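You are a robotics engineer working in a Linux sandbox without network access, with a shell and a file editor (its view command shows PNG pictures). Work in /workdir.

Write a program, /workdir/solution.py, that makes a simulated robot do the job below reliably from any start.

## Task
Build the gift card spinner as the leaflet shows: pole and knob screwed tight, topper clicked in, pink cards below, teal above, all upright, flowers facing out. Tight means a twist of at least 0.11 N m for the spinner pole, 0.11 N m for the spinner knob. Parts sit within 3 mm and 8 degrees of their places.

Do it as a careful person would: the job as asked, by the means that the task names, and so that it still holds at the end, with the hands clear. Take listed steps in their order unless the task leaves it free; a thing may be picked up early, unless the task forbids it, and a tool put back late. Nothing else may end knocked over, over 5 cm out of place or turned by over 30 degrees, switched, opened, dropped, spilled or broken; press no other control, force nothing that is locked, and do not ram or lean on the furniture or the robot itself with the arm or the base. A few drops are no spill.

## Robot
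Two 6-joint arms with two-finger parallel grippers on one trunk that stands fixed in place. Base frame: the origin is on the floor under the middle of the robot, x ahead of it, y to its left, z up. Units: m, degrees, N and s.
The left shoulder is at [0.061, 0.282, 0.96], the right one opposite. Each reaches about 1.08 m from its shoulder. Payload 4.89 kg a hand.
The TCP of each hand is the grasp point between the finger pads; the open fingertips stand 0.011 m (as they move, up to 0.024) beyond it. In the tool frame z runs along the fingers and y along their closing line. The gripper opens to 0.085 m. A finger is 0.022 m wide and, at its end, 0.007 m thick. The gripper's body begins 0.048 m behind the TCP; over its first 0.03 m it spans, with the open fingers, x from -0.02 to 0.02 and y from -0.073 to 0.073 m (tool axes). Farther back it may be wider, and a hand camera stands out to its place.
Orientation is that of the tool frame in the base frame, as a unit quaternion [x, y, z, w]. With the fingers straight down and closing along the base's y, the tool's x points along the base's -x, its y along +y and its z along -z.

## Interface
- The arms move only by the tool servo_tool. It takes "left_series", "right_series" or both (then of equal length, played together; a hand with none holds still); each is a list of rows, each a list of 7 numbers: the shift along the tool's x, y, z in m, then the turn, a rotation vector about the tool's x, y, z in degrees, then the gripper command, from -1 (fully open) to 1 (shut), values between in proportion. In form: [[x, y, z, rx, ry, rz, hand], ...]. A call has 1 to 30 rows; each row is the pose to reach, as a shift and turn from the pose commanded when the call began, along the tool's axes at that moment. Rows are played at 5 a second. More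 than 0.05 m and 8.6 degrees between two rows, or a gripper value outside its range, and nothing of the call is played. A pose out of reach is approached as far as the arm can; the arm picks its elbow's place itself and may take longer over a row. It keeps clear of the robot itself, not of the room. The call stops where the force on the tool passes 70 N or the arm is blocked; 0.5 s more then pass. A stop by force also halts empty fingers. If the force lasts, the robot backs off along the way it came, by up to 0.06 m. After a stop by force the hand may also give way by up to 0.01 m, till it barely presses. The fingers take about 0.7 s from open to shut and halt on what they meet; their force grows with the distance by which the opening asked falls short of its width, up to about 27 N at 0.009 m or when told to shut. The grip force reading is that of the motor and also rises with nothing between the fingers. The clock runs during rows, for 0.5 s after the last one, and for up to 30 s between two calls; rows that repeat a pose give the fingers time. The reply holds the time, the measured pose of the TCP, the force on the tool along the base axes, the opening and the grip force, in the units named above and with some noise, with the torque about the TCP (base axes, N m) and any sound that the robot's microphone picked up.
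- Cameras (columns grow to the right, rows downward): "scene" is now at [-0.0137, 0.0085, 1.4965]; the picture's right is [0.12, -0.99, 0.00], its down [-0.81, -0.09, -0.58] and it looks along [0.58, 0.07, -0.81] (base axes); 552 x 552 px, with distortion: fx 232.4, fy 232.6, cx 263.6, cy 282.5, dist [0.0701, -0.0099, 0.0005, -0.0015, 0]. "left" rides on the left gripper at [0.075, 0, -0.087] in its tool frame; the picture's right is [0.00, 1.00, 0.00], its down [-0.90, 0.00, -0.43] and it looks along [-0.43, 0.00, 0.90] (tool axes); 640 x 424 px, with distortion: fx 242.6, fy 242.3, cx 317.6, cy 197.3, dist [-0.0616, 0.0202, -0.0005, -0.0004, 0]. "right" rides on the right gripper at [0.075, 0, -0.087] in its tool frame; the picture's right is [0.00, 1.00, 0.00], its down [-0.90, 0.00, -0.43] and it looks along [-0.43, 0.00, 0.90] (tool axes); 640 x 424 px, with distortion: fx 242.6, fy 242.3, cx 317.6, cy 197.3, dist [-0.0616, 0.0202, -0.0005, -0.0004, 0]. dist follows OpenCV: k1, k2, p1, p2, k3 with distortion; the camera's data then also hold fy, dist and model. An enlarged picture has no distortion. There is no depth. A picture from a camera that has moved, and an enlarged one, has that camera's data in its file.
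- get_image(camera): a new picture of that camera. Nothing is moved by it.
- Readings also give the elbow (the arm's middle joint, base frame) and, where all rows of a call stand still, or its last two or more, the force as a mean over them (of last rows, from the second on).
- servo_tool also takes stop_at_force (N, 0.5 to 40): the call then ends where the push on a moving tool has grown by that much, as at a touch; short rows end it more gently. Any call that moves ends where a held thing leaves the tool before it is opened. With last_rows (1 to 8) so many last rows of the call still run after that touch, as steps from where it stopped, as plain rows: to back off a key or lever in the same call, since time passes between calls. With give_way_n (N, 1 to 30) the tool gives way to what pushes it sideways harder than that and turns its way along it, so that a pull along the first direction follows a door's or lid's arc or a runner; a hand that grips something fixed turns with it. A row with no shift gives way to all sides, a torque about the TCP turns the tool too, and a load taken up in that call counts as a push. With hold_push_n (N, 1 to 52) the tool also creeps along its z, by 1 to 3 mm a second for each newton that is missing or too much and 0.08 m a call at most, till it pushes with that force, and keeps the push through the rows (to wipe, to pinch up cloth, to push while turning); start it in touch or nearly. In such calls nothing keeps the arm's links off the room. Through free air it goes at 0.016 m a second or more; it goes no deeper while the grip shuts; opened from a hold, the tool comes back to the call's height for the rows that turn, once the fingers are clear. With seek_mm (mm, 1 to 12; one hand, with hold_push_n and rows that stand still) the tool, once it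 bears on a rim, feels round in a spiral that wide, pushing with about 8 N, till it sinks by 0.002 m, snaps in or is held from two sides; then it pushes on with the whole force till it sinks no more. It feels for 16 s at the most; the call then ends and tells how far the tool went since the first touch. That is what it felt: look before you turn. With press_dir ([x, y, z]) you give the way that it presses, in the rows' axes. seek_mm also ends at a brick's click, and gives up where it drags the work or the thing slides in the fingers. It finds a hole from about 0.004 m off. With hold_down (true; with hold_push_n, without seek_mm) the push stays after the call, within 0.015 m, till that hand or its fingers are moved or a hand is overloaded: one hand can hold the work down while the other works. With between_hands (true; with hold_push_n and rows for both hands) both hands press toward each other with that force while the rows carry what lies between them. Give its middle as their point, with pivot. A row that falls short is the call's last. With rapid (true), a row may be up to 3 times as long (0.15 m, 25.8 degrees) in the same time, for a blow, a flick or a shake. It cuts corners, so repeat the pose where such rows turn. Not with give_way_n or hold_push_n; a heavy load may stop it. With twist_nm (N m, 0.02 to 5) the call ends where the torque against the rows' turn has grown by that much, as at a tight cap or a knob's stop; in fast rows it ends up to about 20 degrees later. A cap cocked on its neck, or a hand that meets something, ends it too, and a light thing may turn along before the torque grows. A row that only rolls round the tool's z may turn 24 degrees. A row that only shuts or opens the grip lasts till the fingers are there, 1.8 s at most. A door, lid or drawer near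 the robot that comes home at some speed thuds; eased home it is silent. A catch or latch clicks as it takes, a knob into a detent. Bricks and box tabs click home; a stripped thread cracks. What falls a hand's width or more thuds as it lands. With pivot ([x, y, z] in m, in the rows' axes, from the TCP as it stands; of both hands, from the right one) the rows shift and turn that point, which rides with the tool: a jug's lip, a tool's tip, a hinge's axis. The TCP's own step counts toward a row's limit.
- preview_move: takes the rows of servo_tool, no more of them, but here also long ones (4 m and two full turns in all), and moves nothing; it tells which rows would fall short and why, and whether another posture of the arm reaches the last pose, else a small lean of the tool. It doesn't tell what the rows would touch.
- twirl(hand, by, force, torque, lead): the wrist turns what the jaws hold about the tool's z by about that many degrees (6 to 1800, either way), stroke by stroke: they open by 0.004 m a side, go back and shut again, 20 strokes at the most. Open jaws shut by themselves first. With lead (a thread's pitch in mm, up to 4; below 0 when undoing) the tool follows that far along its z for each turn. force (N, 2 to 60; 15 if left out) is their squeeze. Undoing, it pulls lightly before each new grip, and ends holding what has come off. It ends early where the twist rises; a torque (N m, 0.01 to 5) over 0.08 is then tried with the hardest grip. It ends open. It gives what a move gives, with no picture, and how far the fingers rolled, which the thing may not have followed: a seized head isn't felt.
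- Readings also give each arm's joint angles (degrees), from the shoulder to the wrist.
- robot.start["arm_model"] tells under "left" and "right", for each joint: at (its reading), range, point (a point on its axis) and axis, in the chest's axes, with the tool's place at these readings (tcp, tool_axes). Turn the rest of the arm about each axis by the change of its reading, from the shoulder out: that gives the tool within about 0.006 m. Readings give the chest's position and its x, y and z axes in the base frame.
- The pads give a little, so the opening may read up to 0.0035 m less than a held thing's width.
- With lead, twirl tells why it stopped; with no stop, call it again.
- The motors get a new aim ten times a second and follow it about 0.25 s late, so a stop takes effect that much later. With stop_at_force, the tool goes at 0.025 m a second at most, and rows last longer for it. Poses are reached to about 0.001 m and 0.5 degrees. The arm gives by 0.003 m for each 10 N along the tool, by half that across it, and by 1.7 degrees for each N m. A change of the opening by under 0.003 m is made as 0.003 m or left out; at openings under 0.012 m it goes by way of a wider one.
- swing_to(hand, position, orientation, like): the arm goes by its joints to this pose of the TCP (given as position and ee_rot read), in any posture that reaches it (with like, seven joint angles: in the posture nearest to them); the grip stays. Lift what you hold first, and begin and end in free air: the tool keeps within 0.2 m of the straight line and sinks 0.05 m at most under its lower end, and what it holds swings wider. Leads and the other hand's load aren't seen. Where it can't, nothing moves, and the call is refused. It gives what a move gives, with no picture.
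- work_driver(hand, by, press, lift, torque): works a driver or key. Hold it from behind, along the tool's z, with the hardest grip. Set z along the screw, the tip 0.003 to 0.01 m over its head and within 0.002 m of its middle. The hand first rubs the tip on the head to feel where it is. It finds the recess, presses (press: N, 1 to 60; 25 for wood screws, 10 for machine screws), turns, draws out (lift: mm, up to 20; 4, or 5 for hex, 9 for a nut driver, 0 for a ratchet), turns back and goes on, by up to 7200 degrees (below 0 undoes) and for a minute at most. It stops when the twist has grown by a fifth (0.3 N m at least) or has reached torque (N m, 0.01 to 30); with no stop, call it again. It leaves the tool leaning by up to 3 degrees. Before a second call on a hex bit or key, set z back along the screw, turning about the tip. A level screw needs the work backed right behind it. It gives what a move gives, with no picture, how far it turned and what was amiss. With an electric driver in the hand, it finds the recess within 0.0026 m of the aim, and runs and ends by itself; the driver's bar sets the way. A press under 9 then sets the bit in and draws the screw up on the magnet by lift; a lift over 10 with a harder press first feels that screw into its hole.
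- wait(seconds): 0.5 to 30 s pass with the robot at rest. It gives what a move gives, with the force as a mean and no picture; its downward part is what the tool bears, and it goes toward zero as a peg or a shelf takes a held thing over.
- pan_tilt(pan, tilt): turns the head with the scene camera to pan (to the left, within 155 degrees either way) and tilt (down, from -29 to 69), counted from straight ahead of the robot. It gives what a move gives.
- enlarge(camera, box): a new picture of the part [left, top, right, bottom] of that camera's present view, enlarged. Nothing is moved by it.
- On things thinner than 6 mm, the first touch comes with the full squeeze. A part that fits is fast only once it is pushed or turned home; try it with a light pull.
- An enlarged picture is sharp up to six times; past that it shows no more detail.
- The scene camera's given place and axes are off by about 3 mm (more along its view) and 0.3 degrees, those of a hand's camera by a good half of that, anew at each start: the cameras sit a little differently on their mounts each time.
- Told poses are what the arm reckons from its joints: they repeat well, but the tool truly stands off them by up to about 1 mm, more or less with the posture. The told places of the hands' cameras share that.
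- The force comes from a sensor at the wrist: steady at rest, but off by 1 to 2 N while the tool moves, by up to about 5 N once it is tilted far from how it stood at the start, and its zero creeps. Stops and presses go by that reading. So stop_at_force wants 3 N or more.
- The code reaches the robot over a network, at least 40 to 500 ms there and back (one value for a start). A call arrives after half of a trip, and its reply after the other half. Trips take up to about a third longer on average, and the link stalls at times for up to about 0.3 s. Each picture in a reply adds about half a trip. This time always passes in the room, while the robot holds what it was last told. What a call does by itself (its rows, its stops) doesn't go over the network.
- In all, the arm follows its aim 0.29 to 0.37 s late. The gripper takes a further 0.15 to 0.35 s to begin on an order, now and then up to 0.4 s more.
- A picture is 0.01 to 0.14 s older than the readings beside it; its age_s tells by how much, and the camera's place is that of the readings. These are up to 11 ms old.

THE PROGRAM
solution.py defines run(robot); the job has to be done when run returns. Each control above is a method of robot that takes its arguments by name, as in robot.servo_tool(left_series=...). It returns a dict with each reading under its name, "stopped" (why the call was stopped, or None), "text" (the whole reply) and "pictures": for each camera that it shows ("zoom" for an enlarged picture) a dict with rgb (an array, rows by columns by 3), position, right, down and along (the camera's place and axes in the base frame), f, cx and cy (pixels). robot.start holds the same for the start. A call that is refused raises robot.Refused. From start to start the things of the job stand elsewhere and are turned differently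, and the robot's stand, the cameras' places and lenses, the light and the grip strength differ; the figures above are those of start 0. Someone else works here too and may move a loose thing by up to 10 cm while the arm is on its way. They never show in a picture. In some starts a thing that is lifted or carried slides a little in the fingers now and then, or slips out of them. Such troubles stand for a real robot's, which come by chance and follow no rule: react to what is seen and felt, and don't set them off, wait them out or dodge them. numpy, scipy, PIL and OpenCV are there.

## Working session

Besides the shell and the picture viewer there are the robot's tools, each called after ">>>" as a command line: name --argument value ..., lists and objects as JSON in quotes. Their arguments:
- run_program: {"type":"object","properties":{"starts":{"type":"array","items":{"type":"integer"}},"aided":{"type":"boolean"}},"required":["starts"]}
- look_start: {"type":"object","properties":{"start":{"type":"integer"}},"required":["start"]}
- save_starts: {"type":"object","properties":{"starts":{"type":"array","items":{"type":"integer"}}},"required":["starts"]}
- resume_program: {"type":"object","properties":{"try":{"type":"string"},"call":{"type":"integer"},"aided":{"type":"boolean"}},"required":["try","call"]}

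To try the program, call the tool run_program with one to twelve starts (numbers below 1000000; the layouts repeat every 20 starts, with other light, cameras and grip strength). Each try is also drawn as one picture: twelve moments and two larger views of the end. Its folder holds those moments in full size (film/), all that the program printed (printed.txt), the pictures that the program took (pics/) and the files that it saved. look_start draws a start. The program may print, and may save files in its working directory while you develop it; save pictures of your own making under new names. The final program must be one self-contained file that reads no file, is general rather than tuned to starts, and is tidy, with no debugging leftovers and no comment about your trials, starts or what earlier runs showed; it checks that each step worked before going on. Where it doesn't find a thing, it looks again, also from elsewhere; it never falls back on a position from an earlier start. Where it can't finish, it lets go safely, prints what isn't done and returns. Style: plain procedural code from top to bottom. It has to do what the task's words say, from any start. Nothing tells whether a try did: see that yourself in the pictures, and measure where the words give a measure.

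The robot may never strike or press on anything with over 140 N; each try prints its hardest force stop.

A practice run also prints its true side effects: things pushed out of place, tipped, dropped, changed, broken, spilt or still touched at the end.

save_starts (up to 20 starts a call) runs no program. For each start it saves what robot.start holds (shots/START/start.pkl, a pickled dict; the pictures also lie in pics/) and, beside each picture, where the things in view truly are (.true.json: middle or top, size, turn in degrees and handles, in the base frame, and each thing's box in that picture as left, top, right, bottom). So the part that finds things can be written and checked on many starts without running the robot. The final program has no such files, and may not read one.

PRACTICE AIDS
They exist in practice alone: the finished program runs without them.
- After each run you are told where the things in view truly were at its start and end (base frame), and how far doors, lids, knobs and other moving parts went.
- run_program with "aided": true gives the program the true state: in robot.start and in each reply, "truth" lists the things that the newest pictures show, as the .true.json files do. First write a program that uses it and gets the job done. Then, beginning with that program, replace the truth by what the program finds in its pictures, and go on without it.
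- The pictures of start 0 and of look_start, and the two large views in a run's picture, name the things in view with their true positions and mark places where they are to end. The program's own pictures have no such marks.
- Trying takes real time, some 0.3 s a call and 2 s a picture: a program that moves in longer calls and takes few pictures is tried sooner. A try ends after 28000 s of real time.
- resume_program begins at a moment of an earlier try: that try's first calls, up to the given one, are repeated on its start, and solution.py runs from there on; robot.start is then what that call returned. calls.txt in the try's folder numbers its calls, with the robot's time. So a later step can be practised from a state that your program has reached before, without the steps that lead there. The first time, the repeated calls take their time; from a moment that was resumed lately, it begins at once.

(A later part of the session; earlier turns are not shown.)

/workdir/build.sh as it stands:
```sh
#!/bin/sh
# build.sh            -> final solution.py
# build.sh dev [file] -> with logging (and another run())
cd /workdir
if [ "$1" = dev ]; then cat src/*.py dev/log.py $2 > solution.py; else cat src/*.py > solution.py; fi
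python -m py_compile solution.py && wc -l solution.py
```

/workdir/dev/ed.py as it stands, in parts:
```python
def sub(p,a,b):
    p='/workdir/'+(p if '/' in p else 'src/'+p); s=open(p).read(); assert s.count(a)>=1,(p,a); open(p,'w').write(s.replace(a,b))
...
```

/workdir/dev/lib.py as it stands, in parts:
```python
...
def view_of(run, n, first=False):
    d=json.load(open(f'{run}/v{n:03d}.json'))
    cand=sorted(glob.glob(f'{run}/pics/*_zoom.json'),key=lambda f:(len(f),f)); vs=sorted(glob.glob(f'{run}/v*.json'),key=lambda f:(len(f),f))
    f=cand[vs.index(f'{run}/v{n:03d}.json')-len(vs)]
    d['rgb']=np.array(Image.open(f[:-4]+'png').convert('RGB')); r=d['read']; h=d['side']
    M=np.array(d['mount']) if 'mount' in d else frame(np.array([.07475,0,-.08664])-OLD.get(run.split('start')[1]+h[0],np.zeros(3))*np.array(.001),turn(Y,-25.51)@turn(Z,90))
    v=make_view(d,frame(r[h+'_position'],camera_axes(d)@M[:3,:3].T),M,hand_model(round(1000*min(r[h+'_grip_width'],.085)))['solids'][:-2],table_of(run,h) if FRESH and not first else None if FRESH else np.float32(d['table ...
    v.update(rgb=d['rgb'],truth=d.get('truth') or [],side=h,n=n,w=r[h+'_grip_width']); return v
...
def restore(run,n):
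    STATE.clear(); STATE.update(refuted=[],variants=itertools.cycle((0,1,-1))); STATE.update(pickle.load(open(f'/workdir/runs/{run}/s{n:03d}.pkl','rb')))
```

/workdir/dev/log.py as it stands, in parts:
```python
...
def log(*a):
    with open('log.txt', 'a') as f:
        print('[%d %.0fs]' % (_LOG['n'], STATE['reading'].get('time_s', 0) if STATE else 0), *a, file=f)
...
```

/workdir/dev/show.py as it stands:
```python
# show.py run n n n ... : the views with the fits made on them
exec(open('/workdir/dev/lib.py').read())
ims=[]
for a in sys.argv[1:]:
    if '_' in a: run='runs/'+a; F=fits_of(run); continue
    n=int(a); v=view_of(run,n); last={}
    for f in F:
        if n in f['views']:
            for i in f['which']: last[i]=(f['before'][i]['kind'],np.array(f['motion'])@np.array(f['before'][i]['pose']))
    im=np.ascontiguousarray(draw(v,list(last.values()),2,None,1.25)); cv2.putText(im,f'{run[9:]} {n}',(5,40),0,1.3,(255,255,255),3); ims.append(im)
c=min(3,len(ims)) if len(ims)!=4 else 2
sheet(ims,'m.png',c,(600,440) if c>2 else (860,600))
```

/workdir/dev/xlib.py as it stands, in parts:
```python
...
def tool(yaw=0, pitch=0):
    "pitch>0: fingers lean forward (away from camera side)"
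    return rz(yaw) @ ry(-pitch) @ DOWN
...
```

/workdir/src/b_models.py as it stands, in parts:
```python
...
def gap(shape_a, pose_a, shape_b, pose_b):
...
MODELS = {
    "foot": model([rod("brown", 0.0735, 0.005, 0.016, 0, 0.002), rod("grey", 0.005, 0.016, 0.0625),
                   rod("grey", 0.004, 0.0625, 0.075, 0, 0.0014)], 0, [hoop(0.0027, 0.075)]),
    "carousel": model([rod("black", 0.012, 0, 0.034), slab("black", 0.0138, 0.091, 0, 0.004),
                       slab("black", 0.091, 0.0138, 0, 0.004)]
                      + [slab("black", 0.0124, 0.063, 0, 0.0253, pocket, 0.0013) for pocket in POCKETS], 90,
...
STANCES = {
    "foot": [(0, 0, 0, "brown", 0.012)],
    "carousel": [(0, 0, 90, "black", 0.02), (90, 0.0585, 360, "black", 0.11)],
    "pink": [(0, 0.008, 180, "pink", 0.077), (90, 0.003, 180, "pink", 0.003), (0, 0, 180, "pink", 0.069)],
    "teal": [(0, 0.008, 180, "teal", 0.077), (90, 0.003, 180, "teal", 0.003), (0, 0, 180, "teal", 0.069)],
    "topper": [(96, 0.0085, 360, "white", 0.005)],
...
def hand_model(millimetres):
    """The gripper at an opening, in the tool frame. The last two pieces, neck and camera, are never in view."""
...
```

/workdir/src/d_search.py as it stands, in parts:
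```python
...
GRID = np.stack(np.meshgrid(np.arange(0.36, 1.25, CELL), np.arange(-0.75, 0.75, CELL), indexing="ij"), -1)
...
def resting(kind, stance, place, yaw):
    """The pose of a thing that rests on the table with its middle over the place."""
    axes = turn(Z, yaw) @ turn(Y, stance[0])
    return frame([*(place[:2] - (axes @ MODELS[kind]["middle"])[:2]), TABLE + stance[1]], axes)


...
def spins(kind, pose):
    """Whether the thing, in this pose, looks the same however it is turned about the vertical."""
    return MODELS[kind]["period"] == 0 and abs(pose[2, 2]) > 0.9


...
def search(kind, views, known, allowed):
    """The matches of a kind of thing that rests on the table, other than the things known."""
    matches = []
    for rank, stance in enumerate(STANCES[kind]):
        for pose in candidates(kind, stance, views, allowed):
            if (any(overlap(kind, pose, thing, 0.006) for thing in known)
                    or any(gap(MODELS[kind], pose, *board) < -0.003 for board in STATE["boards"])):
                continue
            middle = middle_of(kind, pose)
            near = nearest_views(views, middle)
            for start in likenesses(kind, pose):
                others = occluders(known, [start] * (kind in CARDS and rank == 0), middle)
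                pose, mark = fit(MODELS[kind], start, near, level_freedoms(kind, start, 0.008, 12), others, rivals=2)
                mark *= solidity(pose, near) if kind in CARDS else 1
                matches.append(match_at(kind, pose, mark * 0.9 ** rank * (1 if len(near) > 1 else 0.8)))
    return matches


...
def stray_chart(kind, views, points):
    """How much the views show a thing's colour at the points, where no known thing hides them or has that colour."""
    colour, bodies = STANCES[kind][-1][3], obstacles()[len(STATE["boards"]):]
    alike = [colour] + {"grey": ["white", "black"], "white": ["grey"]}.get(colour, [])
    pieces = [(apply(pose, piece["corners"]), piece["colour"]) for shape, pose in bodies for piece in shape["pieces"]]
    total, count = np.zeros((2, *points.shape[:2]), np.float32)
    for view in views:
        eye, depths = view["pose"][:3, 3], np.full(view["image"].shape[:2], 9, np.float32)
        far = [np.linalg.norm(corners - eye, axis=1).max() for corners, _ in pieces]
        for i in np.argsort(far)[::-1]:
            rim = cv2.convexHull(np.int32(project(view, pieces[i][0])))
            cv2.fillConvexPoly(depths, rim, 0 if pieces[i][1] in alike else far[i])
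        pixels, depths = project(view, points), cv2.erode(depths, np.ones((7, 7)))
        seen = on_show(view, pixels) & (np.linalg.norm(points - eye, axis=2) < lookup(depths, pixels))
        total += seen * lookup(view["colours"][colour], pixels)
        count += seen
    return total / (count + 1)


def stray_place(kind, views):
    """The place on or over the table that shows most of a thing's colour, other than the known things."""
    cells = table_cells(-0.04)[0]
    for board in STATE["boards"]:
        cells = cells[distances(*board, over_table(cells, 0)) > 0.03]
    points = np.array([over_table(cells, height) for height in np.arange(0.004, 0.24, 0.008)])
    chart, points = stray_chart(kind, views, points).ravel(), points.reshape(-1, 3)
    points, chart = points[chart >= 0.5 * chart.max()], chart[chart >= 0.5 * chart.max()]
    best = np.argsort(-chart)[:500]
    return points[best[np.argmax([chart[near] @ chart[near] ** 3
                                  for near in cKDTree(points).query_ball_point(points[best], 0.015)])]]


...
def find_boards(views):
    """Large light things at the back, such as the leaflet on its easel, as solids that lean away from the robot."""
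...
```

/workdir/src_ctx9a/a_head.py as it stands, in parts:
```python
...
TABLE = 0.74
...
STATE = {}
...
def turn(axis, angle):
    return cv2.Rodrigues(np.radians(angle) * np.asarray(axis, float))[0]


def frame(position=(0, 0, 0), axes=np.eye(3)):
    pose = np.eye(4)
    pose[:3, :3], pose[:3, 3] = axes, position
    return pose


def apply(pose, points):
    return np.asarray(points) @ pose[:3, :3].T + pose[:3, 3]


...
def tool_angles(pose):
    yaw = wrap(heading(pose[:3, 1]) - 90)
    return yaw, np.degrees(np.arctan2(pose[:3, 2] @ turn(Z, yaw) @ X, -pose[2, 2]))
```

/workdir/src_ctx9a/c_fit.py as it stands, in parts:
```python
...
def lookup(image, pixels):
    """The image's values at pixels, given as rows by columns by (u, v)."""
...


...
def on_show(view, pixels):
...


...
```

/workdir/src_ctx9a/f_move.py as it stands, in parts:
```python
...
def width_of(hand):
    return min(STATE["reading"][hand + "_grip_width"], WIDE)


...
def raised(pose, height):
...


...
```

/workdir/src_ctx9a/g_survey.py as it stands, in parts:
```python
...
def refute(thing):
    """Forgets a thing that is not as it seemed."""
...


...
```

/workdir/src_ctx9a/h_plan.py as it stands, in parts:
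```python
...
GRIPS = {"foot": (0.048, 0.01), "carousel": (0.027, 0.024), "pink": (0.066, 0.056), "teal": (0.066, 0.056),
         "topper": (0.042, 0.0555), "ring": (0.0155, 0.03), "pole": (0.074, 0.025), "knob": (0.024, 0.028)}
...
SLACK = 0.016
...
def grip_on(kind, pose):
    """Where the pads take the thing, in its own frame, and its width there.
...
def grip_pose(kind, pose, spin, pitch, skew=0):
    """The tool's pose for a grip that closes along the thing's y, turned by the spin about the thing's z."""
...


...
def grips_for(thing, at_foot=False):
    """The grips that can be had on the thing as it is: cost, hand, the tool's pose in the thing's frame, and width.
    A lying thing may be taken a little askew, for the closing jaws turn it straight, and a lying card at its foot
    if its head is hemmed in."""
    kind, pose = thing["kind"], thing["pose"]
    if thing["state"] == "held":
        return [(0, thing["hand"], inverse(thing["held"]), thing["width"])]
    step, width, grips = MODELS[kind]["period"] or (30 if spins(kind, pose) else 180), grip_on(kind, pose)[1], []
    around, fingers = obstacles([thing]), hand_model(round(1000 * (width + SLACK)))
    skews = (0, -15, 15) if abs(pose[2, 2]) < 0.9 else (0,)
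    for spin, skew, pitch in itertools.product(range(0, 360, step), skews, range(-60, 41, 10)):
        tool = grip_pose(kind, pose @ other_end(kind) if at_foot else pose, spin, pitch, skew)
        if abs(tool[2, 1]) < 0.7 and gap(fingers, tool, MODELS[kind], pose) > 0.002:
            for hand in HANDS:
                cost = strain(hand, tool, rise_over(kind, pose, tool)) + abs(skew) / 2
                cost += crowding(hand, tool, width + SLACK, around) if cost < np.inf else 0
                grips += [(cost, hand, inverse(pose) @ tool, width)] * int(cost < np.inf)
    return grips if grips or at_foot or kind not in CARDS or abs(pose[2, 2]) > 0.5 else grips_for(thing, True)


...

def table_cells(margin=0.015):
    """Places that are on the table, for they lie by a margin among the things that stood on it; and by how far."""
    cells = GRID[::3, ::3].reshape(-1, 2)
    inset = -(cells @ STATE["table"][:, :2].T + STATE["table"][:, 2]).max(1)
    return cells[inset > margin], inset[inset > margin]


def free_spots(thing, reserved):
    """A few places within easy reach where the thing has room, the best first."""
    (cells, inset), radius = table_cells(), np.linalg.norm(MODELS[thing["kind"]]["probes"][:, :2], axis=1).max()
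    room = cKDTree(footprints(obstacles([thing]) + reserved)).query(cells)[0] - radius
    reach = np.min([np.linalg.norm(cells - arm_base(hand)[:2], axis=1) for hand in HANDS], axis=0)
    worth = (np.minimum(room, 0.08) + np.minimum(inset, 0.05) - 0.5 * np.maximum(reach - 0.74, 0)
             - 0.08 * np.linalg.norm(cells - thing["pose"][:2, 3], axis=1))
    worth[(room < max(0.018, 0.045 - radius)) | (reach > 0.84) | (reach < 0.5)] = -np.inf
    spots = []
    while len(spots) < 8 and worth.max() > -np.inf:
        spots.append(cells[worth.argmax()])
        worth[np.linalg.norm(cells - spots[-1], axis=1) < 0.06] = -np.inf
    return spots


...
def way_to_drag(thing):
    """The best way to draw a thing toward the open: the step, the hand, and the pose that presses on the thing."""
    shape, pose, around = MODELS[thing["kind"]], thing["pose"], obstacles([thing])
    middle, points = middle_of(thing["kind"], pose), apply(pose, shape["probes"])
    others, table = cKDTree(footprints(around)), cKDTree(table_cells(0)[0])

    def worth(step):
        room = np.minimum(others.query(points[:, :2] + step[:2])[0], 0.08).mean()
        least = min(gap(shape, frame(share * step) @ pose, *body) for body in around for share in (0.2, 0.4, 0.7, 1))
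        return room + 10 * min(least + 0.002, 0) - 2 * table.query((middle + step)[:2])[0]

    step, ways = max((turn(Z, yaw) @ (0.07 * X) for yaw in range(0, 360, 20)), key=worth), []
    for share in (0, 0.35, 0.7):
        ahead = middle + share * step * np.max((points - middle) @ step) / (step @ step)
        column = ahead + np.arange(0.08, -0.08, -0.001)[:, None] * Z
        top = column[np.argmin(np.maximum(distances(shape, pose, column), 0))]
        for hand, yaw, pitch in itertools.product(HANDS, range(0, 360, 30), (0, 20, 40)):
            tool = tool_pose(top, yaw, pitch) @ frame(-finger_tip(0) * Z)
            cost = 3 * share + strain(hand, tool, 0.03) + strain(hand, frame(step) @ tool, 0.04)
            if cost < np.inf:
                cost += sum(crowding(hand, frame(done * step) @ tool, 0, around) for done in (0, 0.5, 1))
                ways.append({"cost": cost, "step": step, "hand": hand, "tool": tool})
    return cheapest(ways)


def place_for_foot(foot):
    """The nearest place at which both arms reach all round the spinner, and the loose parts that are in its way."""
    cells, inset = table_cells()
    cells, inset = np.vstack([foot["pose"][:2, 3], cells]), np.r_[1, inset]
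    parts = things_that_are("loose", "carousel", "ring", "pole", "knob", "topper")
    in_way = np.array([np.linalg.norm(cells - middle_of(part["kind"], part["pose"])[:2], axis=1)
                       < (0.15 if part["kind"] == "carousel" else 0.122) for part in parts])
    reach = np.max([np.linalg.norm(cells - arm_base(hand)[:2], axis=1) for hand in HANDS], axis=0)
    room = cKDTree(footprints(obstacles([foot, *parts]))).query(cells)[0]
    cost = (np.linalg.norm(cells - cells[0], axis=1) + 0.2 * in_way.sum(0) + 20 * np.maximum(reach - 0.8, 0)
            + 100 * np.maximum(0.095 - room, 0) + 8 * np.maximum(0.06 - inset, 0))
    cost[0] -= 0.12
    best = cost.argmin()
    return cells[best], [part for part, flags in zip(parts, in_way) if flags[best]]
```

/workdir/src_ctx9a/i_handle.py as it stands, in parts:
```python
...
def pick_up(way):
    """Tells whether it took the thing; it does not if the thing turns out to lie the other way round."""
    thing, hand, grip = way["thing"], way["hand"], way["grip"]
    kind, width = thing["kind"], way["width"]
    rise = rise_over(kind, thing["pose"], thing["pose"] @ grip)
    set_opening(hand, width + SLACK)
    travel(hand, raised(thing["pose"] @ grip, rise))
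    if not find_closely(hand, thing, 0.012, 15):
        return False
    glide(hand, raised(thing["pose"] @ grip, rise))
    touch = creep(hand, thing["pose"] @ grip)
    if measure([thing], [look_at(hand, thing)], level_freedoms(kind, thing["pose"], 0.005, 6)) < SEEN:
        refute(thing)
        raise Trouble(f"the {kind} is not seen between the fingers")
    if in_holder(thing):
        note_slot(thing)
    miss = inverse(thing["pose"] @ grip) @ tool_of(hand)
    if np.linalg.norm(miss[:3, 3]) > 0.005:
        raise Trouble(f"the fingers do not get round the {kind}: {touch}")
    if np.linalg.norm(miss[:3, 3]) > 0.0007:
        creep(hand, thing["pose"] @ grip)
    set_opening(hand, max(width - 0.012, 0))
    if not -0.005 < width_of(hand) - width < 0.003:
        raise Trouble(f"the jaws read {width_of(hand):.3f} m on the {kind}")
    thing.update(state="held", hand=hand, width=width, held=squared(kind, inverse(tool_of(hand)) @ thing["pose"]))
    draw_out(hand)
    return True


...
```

View /workdir/m.png

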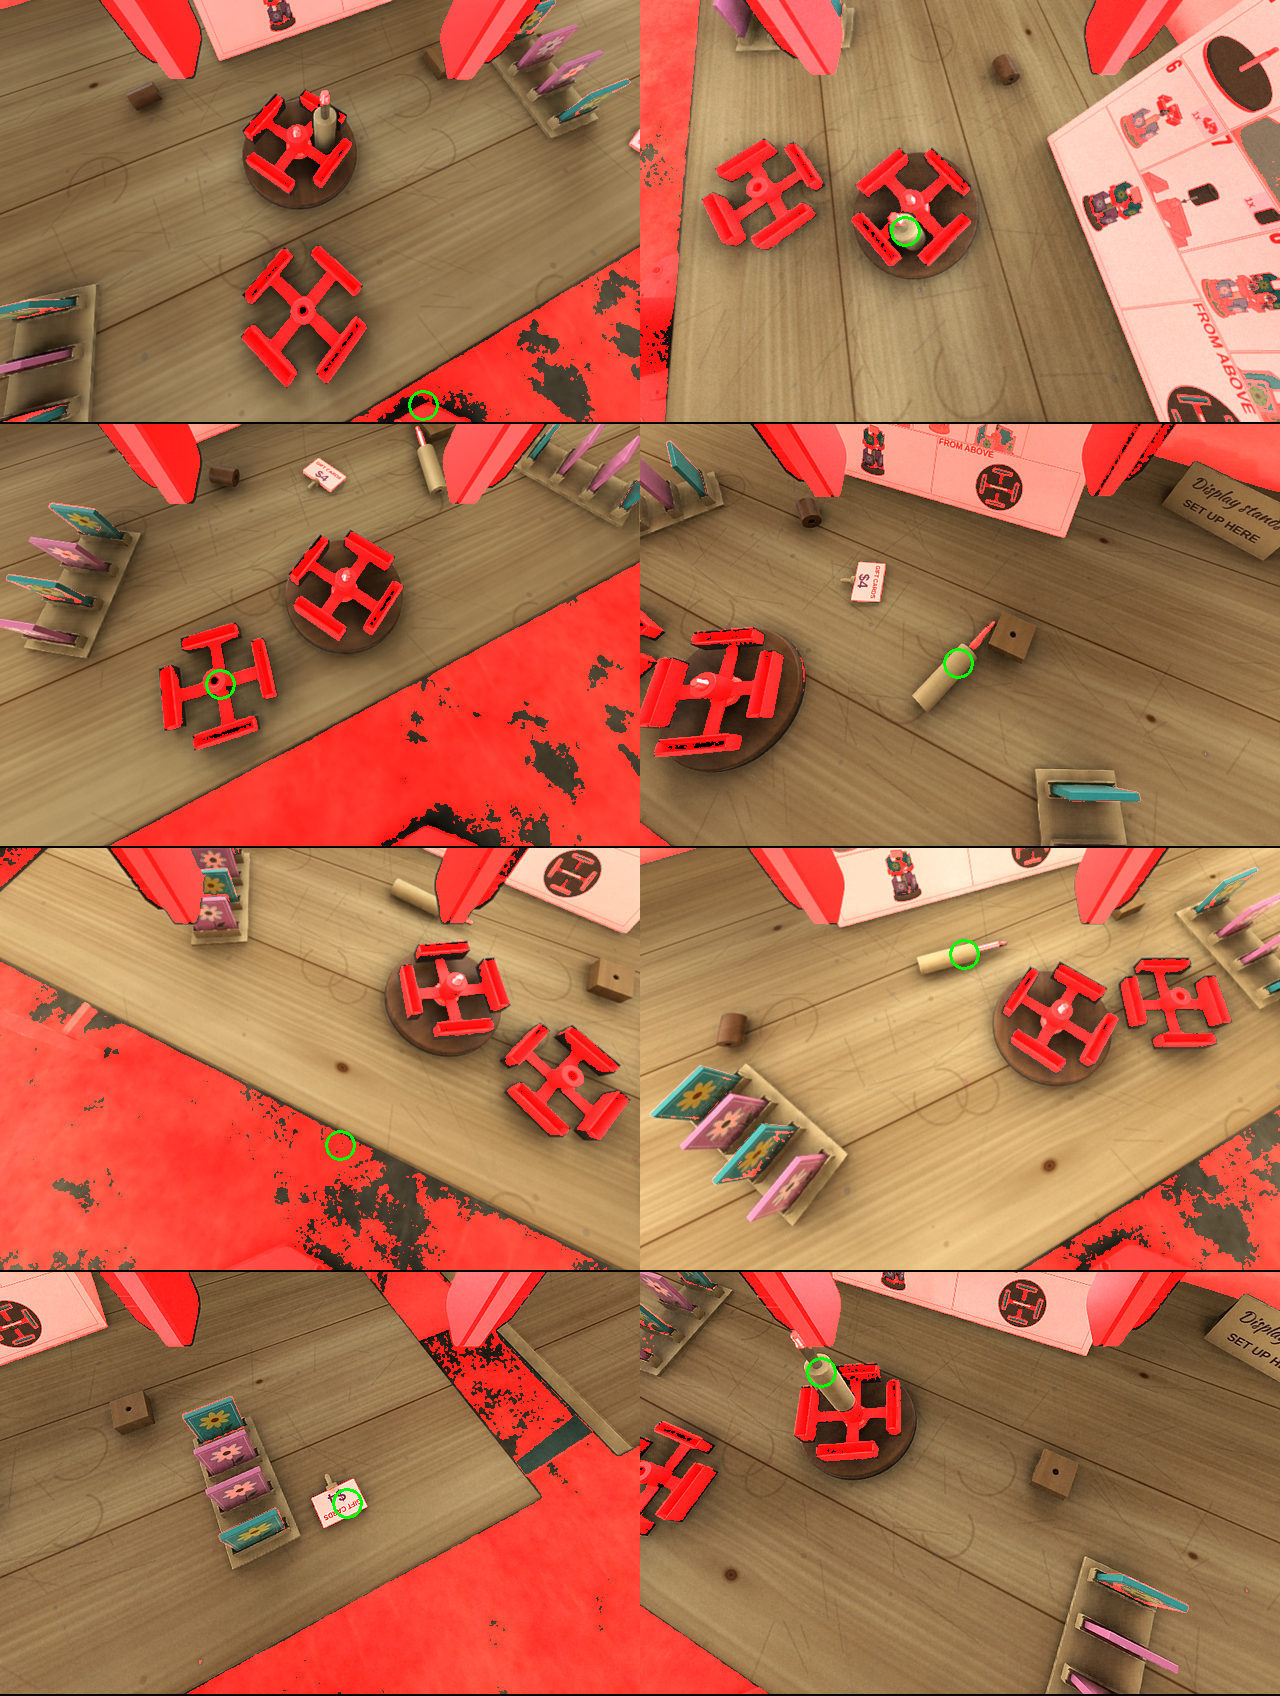

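```bash
cd /workdir && cp -r src src_ctx10a && cat dev/ed.py && cat > /tmp/e1.py <<'EOF'
exec(open('/workdir/dev/ed.py').read())
sub('src/d_search.py', '''    """The matches of a kind of thing that rests on the table, other than the things known."""
    matches = []
''', '''    """The matches of a kind of thing that rests on the table, other than the things known and not under the foot."""
    matches = []
    for foot in (thing for thing in known if thing["kind"] == "foot"):
        allowed = allowed & (np.linalg.norm(GRID - foot["pose"][:2, 3], axis=2) > MODELS["foot"]["points"][:, 0].max())
''')
sub('src/d_search.py', '''    """How much the views show a thing's colour at the points, where no known thing hides them or has that colour."""
    colour, bodies = STANCES[kind][-1][3], obstacles()[len(STATE["boards"]):]
    alike = [colour] + {"grey": ["white", "black"], "white": ["grey"]}.get(colour, [])
    pieces = [(apply(pose, piece["corners"]), piece["colour"]) for shape, pose in bodies for piece in shape["pieces"]]
''', '''    """How much the views show a thing's colour at the points, where no known thing hides them or has that colour.
    Grey counts only against the table, for the floor may be grey too."""
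    colour = STANCES[kind][-1][3]
    alike = [colour] + {"grey": ["white", "black"], "white": ["grey"]}.get(colour, [])
    pieces = [(apply(pose, piece["corners"]), piece["colour"])
              for shape, pose in obstacles() for piece in shape["pieces"]]
''')
sub('src/d_search.py', '''        seen = on_show(view, pixels) & (np.linalg.norm(points - eye, axis=2) < lookup(depths, pixels))
''', '''        seen = on_show(view, pixels) & (np.linalg.norm(points - eye, axis=2) < lookup(depths, pixels))
        if colour == "grey":
            seen &= inset(eye + (points - eye) * (eye[2] - TABLE) / np.maximum(eye[2] - points[..., 2:], 0.01)) > -0.01
''')
sub('src/h_plan.py', '''def table_cells(margin=0.015):
    """Places that are on the table, for they lie by a margin among the things that stood on it; and by how far."""
    cells = GRID[::3, ::3].reshape(-1, 2)
    inset = -(cells @ STATE["table"][:, :2].T + STATE["table"][:, 2]).max(1)
    return cells[inset > margin], inset[inset > margin]
''', '''def inset(places):
    """How far the places lie among the things that stood on the table at first."""
    return -(places[..., :2] @ STATE["table"][:, :2].T + STATE["table"][:, 2]).max(-1)


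def table_cells(margin=0.015):
    """Places that are on the table, for they lie by a margin among the things that stood on it."""
    cells = GRID[::3, ::3].reshape(-1, 2)
    return cells[inset(cells) > margin]
''')
sub('src/h_plan.py', '(cells, inset), radius = table_cells(),', 'cells, radius = table_cells(),')
sub('src/h_plan.py', 'np.minimum(room, 0.08) + np.minimum(inset, 0.05)', 'np.minimum(room, 0.08) + np.minimum(inset(cells), 0.05)')
sub('src/h_plan.py', 'cKDTree(table_cells(0)[0])', 'cKDTree(table_cells(0))')
sub('src/d_search.py', 'cells = table_cells(-0.04)[0]', 'cells = table_cells(-0.04)')
sub('src/h_plan.py', '''    cells, inset = table_cells()
    cells, inset = np.vstack([foot["pose"][:2, 3], cells]), np.r_[1, inset]
''', '''    cells = np.vstack([foot["pose"][:2, 3], table_cells()])
''')
sub('src/h_plan.py', '8 * np.maximum(0.06 - inset, 0))', '8 * np.maximum(0.06 - np.r_[1, inset(cells[1:])], 0))')
sub('src/h_plan.py', '''    around, fingers = obstacles([thing]), hand_model(round(1000 * (width + SLACK)))
''', '''    around, (wide, shut) = obstacles([thing]), (hand_model(round(1000 * (width + more))) for more in (SLACK, -0.004))
''')
sub('src/h_plan.py', 'if abs(tool[2, 1]) < 0.7 and gap(fingers, tool, MODELS[kind], pose) > 0.002:', 'if abs(tool[2, 1]) < 0.7 and gap(wide, tool, MODELS[kind], pose) > 0.002 and gap(shut, tool, MODELS[kind], pose) < 0:')
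sub('src/i_handle.py', '''    if not -0.005 < width_of(hand) - width < 0.003:
''', '''    if not -0.005 < width_of(hand) - width < 0.003:
        refute(thing)
''')
EOF
python3 /tmp/e1.py; cat > dev/t62.py <<'EOF'
import re, os
exec(open('/workdir/dev/lib.py').read())
for run in sys.argv[1:]:
    R = '/workdir/runs/' + run; k = 0
    for l in open(R + '/log.txt').read().split('\n'):
        m = re.search(r'STRAY (\w+) \[(\d+)', l)
        if not m or m.group(1) != 'pole': continue
        k += 1
        if k > 4: break
        kind, first = m.group(1), int(m.group(2))
        n = max(int(f[-7:-4]) for f in glob.glob(R + '/s???.pkl') if int(f[-7:-4]) < first)
        restore(run, n)
        vs = [int(f[-8:-5]) for f in sorted(glob.glob(R + '/v???.json')) if n < int(f[-8:-5]) < first][-10:]
        views = [view_of(R, v) for v in vs]
        STATE['boards'] = find_boards(views)
        tr = [np.array(t['centre']) for v in views for t in v['truth'] if t['name'] == 'spinner pole']
        p = stray_place(kind, views)
        print(run, kind, n, tr[:1], p, '%4.0f' % (1000 * np.linalg.norm(p - tr[0])), flush=True)
EOF
export OMP_NUM_THREADS=1 OPENBLAS_NUM_THREADS=1; (python3 dev/t62.py 023_start115 023_start116 023_start112 023_start113 023_start118 > o1.txt 2>&1 &) ; python3 dev/t62.py 022_start103 018_start60 018_start63 019_start77 020_start77 > o2.txt 2>&1; sleep 10; cat o1.txt o2.txt | cut -c1-200
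```

```text
def sub(p,a,b):
    p='/workdir/'+(p if '/' in p else 'src/'+p); s=open(p).read(); assert s.count(a)>=1,(p,a); open(p,'w').write(s.replace(a,b))
def cut(p,a,b,new=''):
    p='/workdir/'+(p if '/' in p else 'src/'+p); s=open(p).read(); i=s.index(a); j=s.index(b,i) if b else len(s); open(p,'w').write(s[:i]+new+s[j:])
023_start115 pole 194 [array([ 0.683, -0.03 ,  0.791])] [0.657 0.006 0.808]   48
023_start115 pole 238 [array([ 0.683, -0.03 ,  0.791])] [0.657 0.006 0.808]   48
023_start115 pole 282 [array([ 0.683, -0.03 ,  0.791])] [0.657 0.006 0.808]   48
023_start115 pole 325 [array([ 0.683, -0.03 ,  0.791])] [0.657 0.006 0.808]   48
023_start116 pole 115 [array([ 0.73 , -0.035,  0.819])] [ 0.729 -0.039  0.872]   53
023_start116 pole 157 [array([ 0.73 , -0.035,  0.819])] [ 0.729 -0.039  0.872]   53
023_start116 pole 198 [array([ 0.73 , -0.035,  0.819])] [ 0.729 -0.03   0.864]   45
023_start116 pole 242 [array([ 0.73 , -0.035,  0.819])] [ 0.729 -0.039  0.872]   53
023_start112 pole 234 [array([ 0.817, -0.192,  0.753])] [ 0.837 -0.228  0.752]   41
023_start112 pole 285 [array([ 0.827, -0.26 ,  0.752])] [ 0.873 -0.273  0.752]   48
023_start113 pole 240 [array([0.849, 0.101, 0.753])] [0.846 0.06  0.76 ]   42
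023_start118 pole 111 [array([ 0.801, -0.111,  0.803])] [ 0.774 -0.318  0.8  ]  209
022_start103 pole 164 [array([ 0.766, -0.204,  0.803])] [ 0.765 -0.201  0.856]   53
018_start60 pole 157 [array([ 0.822, -0.079,  0.803])] [ 0.828 -0.075  0.856]   53
018_start63 pole 136 [array([ 0.754, -0.138,  0.803])] [ 0.756 -0.138  0.856]   53
019_start77 pole 97 [array([ 0.65 , -0.239,  0.803])] [ 0.648 -0.237  0.856]   53
019_start77 pole 141 [array([ 0.65 , -0.239,  0.803])] [ 0.648 -0.237  0.856]   53
019_start77 pole 185 [array([ 0.65 , -0.239,  0.803])] [ 0.648 -0.237  0.856]   53
019_start77 pole 228 [array([ 0.65 , -0.239,  0.803])] [ 0.648 -0.237  0.856]   53
020_start77 pole 113 [array([ 0.737, -0.003,  0.871])] [0.774 0.339 0.808]  350
020_start77 pole 157 [array([ 0.737, -0.003,  0.871])] [ 0.747 -0.003  0.864]   12
020_start77 pole 201 [array([ 0.737, -0.003,  0.871])] [ 0.738 -0.003  0.92 ]   49
020_start77 pole 244 [array([ 0.737, -0.003,  0.871])] [0.774 0.339 0.808]  350
```

```bash
cd /workdir && cat dev/drops.py; echo ------; cat dev/near.py; echo ------; cat dev/mkresume.sh; sed -n 1,40p dev/sim.py | cut -c1-160; awk 'length > 120' src/*.py
```

```text
# ================= dev: forced drops at random points of a carry
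MOST_TROUBLES = 12
_DROP = {'rng': None, 'n': 0}
_travel = travel
def travel(hand, goal):
    if _DROP['rng'] is None: _DROP['rng'] = np.random.default_rng(int(abs(STATE['robot'].start['left_position'][0]) * 1e6) + int(STATE['robot'].start['pictures']['scene']['rgb'].sum()))
    rng = _DROP['rng']
    held = [t for t in things_that_are('held') if t['hand'] == hand]
    if held and not np.allclose(goal, parking(hand)) and _DROP['n'] < 4 and rng.random() < (0.15 if held[0]['kind'] in CARDS else 0.3):
        other = "left" if hand == "right" else "right"
        poses = route(hand, tool_of(hand), goal, width_of(hand), load_of(hand))
        k = int(rng.uniform(.15, .9) * len(poses)) + 1
        if k > 20: _play(hand, poses[:k - 20]); start = poses[k - 21]; poses = poses[k - 20:]; k = 20
        else: start = tool_of(hand)
        shut, wide = 1 - 2 * STATE[hand]['opening'] / WIDE, max(-1, 1 - 2 * (width_of(hand) + .012) / WIDE)
        rows = []
        for i, p in enumerate(poses[:k + 4]):
            s = inverse(start) @ p; rows.append([*s[:3, 3], *Rotation.from_matrix(s[:3, :3]).as_rotvec(degrees=True), shut if i < k - 1 else wide])
        rows += [rows[-1]] * 2
        call('servo_tool', **{hand + '_series': np.array(rows).tolist()})
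        _DROP['n'] += 1
        log('DROP', held[0]['kind'], brief(poses[min(k, len(poses) - 1)]), 'axis', [np.round(t['pose'][:2, 3], 3) for t in STATE['things'] if t['kind'] == 'foot'])
        _play(hand, [tool_of(hand)])
        raise Trouble('forced drop')
    _travel(hand, goal)
------


# ================= dev: forced drops near the spinner
MOST_TROUBLES = 10
_DROP = {'rng': None}
_travel = travel
def travel(hand, goal):
    if _DROP['rng'] is None:
        _DROP['rng'] = np.random.default_rng(int(STATE['robot'].start['pictures']['scene']['rgb'].sum()))
        _DROP['at'] = set(_DROP['rng'].choice(np.arange(1, 15), 3, replace=False).tolist())
    rng = _DROP['rng']
    held = [t for t in things_that_are('held') if t['hand'] == hand]
    built = spinner_parts()
    if held and len(built) in _DROP['at'] and apart(goal[:3, 3], built[0]['pose'][:3, 3]) < .075:
        _DROP['at'].remove(len(built))
        poses = route(hand, tool_of(hand), goal, width_of(hand), load_of(hand))
        r = rng.uniform(.06, .15)
        k = next((i for i, p in enumerate(poses) if apart(p[:3, 3], built[0]['pose'][:3, 3]) < r), len(poses) - 1) - 1
        k = max(k, 2)
        if k > 20: _play(hand, poses[:k - 10]); start = poses[k - 11]; poses = poses[k - 10:]; k = 10
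        else: start = tool_of(hand)
        shut, wide = 1 - 2 * STATE[hand]['opening'] / WIDE, max(-1, 1 - 2 * (width_of(hand) + .012) / WIDE)
        rows = []
        for i, p in enumerate(poses[:k + 4]):
            s = inverse(start) @ p; rows.append([*s[:3, 3], *Rotation.from_matrix(s[:3, :3]).as_rotvec(degrees=True), shut if i < k - 1 else wide])
        rows += [rows[-1]] * 2
        call('servo_tool', **{hand + '_series': np.array(rows).tolist()})
        log('DROP', held[0]['kind'], brief(poses[min(k, len(poses) - 1)]), 'axis', built[0]['pose'][:2, 3])
        _play(hand, [tool_of(hand)])
        raise Trouble('drop')
    _travel(hand, goal)
------
#!/bin/sh
# mkresume.sh RUN CALL [extra.py]
cd /workdir
python - "$1" "$2" <<'P' > dev/_resume.py
import sys,base64,zlib
b=base64.b64encode(zlib.compress(open('runs/%s/s%03d.pkl'%(sys.argv[1],int(sys.argv[2])),'rb').read())).decode()
print(f'''
import base64 as _b64, zlib as _zlib
def begin(robot):
    STATE.update(_pickle.loads(_zlib.decompress(_b64.b64decode("{b}")))); STATE.update(robot=robot, reading=robot.start if "left_position" in robot.start else STATE["reading"]); _LOG['n'] = {int(sys.argv[2])}
def calibrate(hand): pass
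''')
P
./build.sh dev "dev/_resume.py $3"
# kinematic dry run of the planner: sim.py starts...
__name__='x'
exec(open('/workdir/dev/layouts.py').read())
import pickle, traceback, os
class Refused(Exception): pass
class Fake:
    Refused=Refused
    def __init__(s,n):
        s.start=pickle.load(open(f'/workdir/shots/{n}/start.pkl','rb')); s.r={k:v for k,v in s.start.items() if k!='pictures'}; s.t=0; s.minclear=1
    def pose(s,h): return frame(s.r[h+'_position'],Rotation.from_quat(s.r[h+'_ee_rot']).as_matrix())
    def servo_tool(s,**k):
        h='left' if 'left_series' in k else 'right'; rows=np.array(k[h+'_series']); p0=s.pose(h); last=np.eye(4)
        assert len(rows)<=30
        for r in rows:
            q=frame(r[:3],Rotation.from_rotvec(r[3:6],degrees=True).as_matrix()); d=inverse(last)@q; last=q
            if np.linalg.norm(d[:3,3])>.05 or np.degrees(Rotation.from_matrix(d[:3,:3]).magnitude())>8.6: raise Refused('row too long')
            _,st,roll=arm_shape(h,p0@q)
            if st>.8145 or abs(roll)>173: print('   REACH',h,round(st,3),round(roll))
        p=p0@last; s.t+=len(rows)*.2+.8
        s.r=dict(s.r); s.r[h+'_position']=p[:3,3]; s.r[h+'_ee_rot']=Rotation.from_matrix(p[:3,:3]).as_quat(); w=(1-rows[-1,6])/2*.085
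        for t in STATE['things']:
            if t['state']=='held' and t['hand']==h: w=max(w,t['width'])
            elif t['kind'] in GRIPS and min(np.linalg.norm(grip_pose(t['kind'],t['pose'],a,0)[:3,3]-p[:3,3]) for a in(0,90,180,270))<.025: w=max(w,grip_on(t['ki
        s.r[h+'_grip_width']=w; s.r['stopped']=None; s.r['text']='snap'
        return s.r
    def twirl(s,**k): s.t+=120; return {**s.r,'stopped':'torque'}
def calibrate(h): pass
def look_at(h,*t):
    for thing in things_that_are("held"): thing["pose"] = tool_of(thing["hand"]) @ thing["held"]
    return {'tool':tool_of(h),'pose':tool_of(h)@STATE[h]['mount']}
def measure(*a): return 1
_hos=height_off_seat
def height_off_seat(way): _hos(way); return 0
def right_way_round(t,v):
    if t['kind'] in CARDS and apply(inverse(t['pose']),(v['tool']@STATE[[h for h in HANDS if np.allclose(tool_of(h),v['tool'])][0]]['mount'])[:3,3])[0]>.03: t['
    return t['pose']
def take_stock():
    if STATE['things']: return
    cards=[]
    for t in layout(N):
        if abs(tool[2, 1]) < 0.7 and gap(wide, tool, MODELS[kind], pose) > 0.002 and gap(shut, tool, MODELS[kind], pose) < 0:
```

```bash
cd /workdir && cat > /tmp/e2.py <<'EOF'
exec(open('/workdir/dev/ed.py').read())
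sub('src/h_plan.py', '''    around, (wide, shut) = obstacles([thing]), (hand_model(round(1000 * (width + more))) for more in (SLACK, -0.004))
''', '''    around, jaws = obstacles([thing]), [hand_model(round(1000 * (width + more))) for more in (SLACK, -0.004)]
''')
sub('src/h_plan.py', '''        if abs(tool[2, 1]) < 0.7 and gap(wide, tool, MODELS[kind], pose) > 0.002 and gap(shut, tool, MODELS[kind], pose) < 0:
''', '''        gap_open, gap_shut = (gap(fingers, tool, MODELS[kind], pose) for fingers in jaws)
        if abs(tool[2, 1]) < 0.7 and gap_open > 0.002 and gap_shut < 0:
''')
EOF
python3 /tmp/e2.py; cat > dev/t63.py <<'EOF'
exec(open('/workdir/dev/lib.py').read())
for kind in GRIPS:
    if kind == 'teal': continue
    poses = [resting(kind, st, np.array([.7, 0]), 0) for st in STANCES[kind]]
    if kind == 'carousel': poses.append(frame([.7, 0, TABLE + .034], turn(X, 180)))
    if kind == 'pink': poses += [raised(frame([.7, 0, TABLE + .003], turn(X, r) @ turn(Y, 90)), .0275 * np.sin(np.radians(r))) for r in (5, 10, 20, 30)]
    for pose in poses:
        width = grip_on(kind, pose)[1]; jaws = [hand_model(round(1000 * (width + more))) for more in (SLACK, -0.004)]
        step = MODELS[kind]["period"] or (30 if spins(kind, pose) else 180); a = b = 0; lost = []
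        for spin, skew, pitch in itertools.product(range(0, 360, step), (0, -15, 15) if abs(pose[2, 2]) < 0.9 else (0,), range(-60, 41, 10)):
            tool = grip_pose(kind, pose, spin, pitch, skew); g = [gap(f, tool, MODELS[kind], pose) for f in jaws]
            if abs(tool[2, 1]) < .7 and g[0] > .002:
                a += 1; b += g[1] < 0
                if g[1] >= 0: lost.append((spin, skew, pitch, round(g[1] * 1000, 1)))
        print(kind, np.round(pose[2, :], 3), a, b, lost[:6])
EOF
python3 dev/t63.py
```

```text
foot [0.   0.   1.   0.74] 132 132 []
carousel [0.   0.   1.   0.74] 40 40 []
carousel [-1.     0.     0.     0.798] 4 4 []
carousel [ 0.     0.    -1.     0.774] 28 28 []
pink [0.    0.    1.    0.748] 22 22 []
pink [-1.     0.     0.     0.743] 66 66 []
pink [0.   0.   1.   0.74] 22 22 []
pink [-0.996  0.087  0.     0.745] 66 66 []
pink [-0.985  0.174  0.     0.748] 66 66 []
pink [-0.94   0.342  0.     0.752] 52 49 [(0, 15, -20, np.float64(0.7)), (180, 15, 10, np.float64(0.9)), (180, 15, 20, np.float64(0.7))]
pink [-0.866  0.5    0.     0.757] 42 42 []
topper [-0.995  0.    -0.105  0.748] 66 66 []
ring [0.   0.   1.   0.74] 132 132 []
ring [-1.     0.     0.     0.755] 66 66 []
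pole [0.   0.   1.   0.74] 132 132 []
pole [-1.     0.     0.     0.752] 64 64 []
knob [-1.     0.     0.     0.754] 66 66 []
knob [0.   0.   1.   0.74] 132 132 []
knob [-0.     0.    -1.     0.776] 132 132 []
```

```bash
cd /workdir && sed -n '243,260p' runs/023_start119/log.txt | cut -c1-200; python3 dev/show.py 023_start119 301 305 316 319; cat > /tmp/q.py <<'EOF'
exec(open('/workdir/dev/lib.py').read())
restore('023_start119', 323)
t=[t for t in STATE['things'] if t['kind']=='pink' and t['state']=='loose'][0]
print(t['pose'])
g=grips_for(t); print(len(g))
for c,h,gr,w in g[:12]: print(round(c,1),h,np.round(gr[:3,3],4),tool_angles(t['pose']@gr), [round(gap(hand_model(m),t['pose']@gr,MODELS['pink'],t['pose'])*1000,1) for m in (72,56,52,44)])
EOF
python3 /tmp/q.py
```

```text
[307 764s] CARRY pink loose right (0.7107 -0.1335 0.7802 y-114.0 p0.0) -> table (0.7088 0.2011 0.7646 y30.0 p0.2) cost 13.0
[312 787s]   fit loose pink v312 (0.6797 -0.1927 0.7572 x-24.7 t89.8/66) d [-0.7 -0.4 0.0] 0.3deg mark 0.49 true[0.5 -0.0 -0.5] t90
[312 787s]   way round True - False
[312 787s]   fit loose pink v312 (0.6797 -0.1927 0.7572 x155.3 t89.8/66) d [0.0 0.0 0.0] 0.0deg mark 0.83 true[0.6 -0.1 -0.2] t90
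[312 787s] CARRY pink loose right (0.7114 -0.1305 0.7827 y-114.3 p33.6) -> table (0.6586 -0.2811 0.8178 y-6.3 p-59.8) cost 19.7
[315 807s]   fit loose pink v315 (0.6799 -0.1926 0.7572 x155.4 t89.8/66) d [0.2 0.1 0.0] 0.1deg mark 0.83 true[0.5 -0.2 -0.2] t90
[315 807s]   way round False - False
[317 812s]   play {'stop_at_force': 5} off [-0.2 -0.1 -0.1] F [2.3, -0.6, 0.0] M [0.01, 0.22, -0.18]
[318 812s]   fit loose pink v318 (0.6805 -0.1921 0.7572 x155.4 t89.8/66) d [0.6 0.6 0.0] 0.0deg mark 0.79 true[-0.1 -0.8 -0.2] t90
[319 814s]   play {'stop_at_force': 5} off [0.1 0.1 0.1] F [2.0, -0.6, -0.1] M [0.01, 0.21, -0.17]
[320 815s] TROUBLE next_step the jaws read 0.044 m on the pink
[323 819s] CARRY pink loose right (0.7121 -0.1298 0.7827 y-114.2 p33.6) -> table (0.6586 -0.2811 0.8178 y-6.3 p-59.8) cost 20.1
[326 839s]   fit loose pink v326 (0.6776 -0.1923 0.7572 x155.6 t89.8/66) d [-2.9 -0.2 0.0] 0.2deg mark 0.83 true[-0.1 0.4 -0.2] t90
[326 839s]   way round False - False
[328 845s]   play {'stop_at_force': 5} off [0.0 -0.0 0.0] F [1.9, -0.6, 0.4] M [0.03, 0.16, -0.14]
[329 845s]   fit loose pink v329 (0.6780 -0.1912 0.7572 x155.6 t89.8/66) d [0.4 1.1 0.0] 0.0deg mark 0.79 true[-0.5 -0.6 -0.2] t90
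[330 846s]   play {'stop_at_force': 5} off [-0.1 -0.2 0.3] F [2.3, -0.7, 0.3] M [0.07, 0.2, -0.19]
[331 848s] TROUBLE next_step the jaws read 0.044 m on the pink
[[-0.4488 -0.7935  0.411   0.6805]
 [ 0.2052  0.3561  0.9116 -0.1921]
 [-0.8697  0.4935  0.003   0.7572]
 [ 0.      0.      0.      1.    ]]
31
6.6 right [-0.0236  0.0097  0.0698] (np.float64(65.83355594849283), np.float64(-33.5769015487864)) [np.float64(2.2), np.float64(-1.5), np.float64(-2.2), np.float64(-1.9)]
5.2 right [-0.0235  0.0093  0.0687] (np.float64(65.83355594849283), np.float64(-22.708356743866787)) [np.float64(2.2), np.float64(-1.3), np.float64(-2.1), np.float64(-1.9)]
4.5 right [-0.0228  0.0087  0.0674] (np.float64(65.83355594849283), np.float64(-11.460512884613115)) [np.float64(3.1), np.float64(-1.0), np.float64(-1.4), np.float64(-1.7)]
5.2 right [-0.0216  0.008   0.0661] (np.float64(65.83355594849283), np.float64(9.616408522535611e-15)) [np.float64(3.7), np.float64(-0.5), np.float64(-1.4), np.float64(-2.6)]
4.8 right [-0.0228  0.0087  0.0648] (np.float64(65.83355594849283), np.float64(11.460512884613108)) [np.float64(2.9), np.float64(-0.9), np.float64(-1.8), np.float64(-2.4)]
5.0 right [-0.0235  0.0093  0.0635] (np.float64(65.83355594849283), np.float64(22.7083567438668)) [np.float64(2.8), np.float64(-1.3), np.float64(-2.0), np.float64(-2.3)]
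5.7 right [-0.0236  0.0097  0.0623] (np.float64(65.83355594849283), np.float64(33.576901548786395)) [np.float64(2.3), np.float64(-1.5), np.float64(-2.2), np.float64(-2.5)]
13.7 right [-0.024   0.0089  0.0689] (np.float64(50.83355594849283), np.float64(-33.5769015487864)) [np.float64(2.5), np.float64(-1.4), np.float64(-2.2), np.float64(-2.0)]
12.7 right [-0.0237  0.0088  0.0677] (np.float64(50.83355594849283), np.float64(-22.708356743866787)) [np.float64(3.3), np.float64(-0.8), np.float64(-1.7), np.float64(-2.4)]
12.1 right [-0.0229  0.0086  0.0664] (np.float64(50.83355594849283), np.float64(-11.460512884613113)) [np.float64(4.0), np.float64(-0.2), np.float64(-1.1), np.float64(-2.4)]
14.0 left [-0.023   0.0106  0.0705] (np.float64(80.83355594849286), np.float64(-33.57690154878639)) [np.float64(2.0), np.float64(-2.2), np.float64(-2.4), np.float64(-1.4)]
13.8 right [-0.023   0.0106  0.0705] (np.float64(80.83355594849286), np.float64(-33.57690154878639)) [np.float64(2.0), np.float64(-2.2), np.float64(-2.4), np.float64(-1.4)]Traceback (most recent call last):
  File "/workdir/dev/show.py", line 6, in <module>
    n=int(a); v=view_of(run,n); last={}
                ~~~~~~~^^^^^^^
  File "<string>", line 46, in view_of
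FileNotFoundError: [Errno 2] No such file or directory: 'runs/023_start119/v316.json'
```

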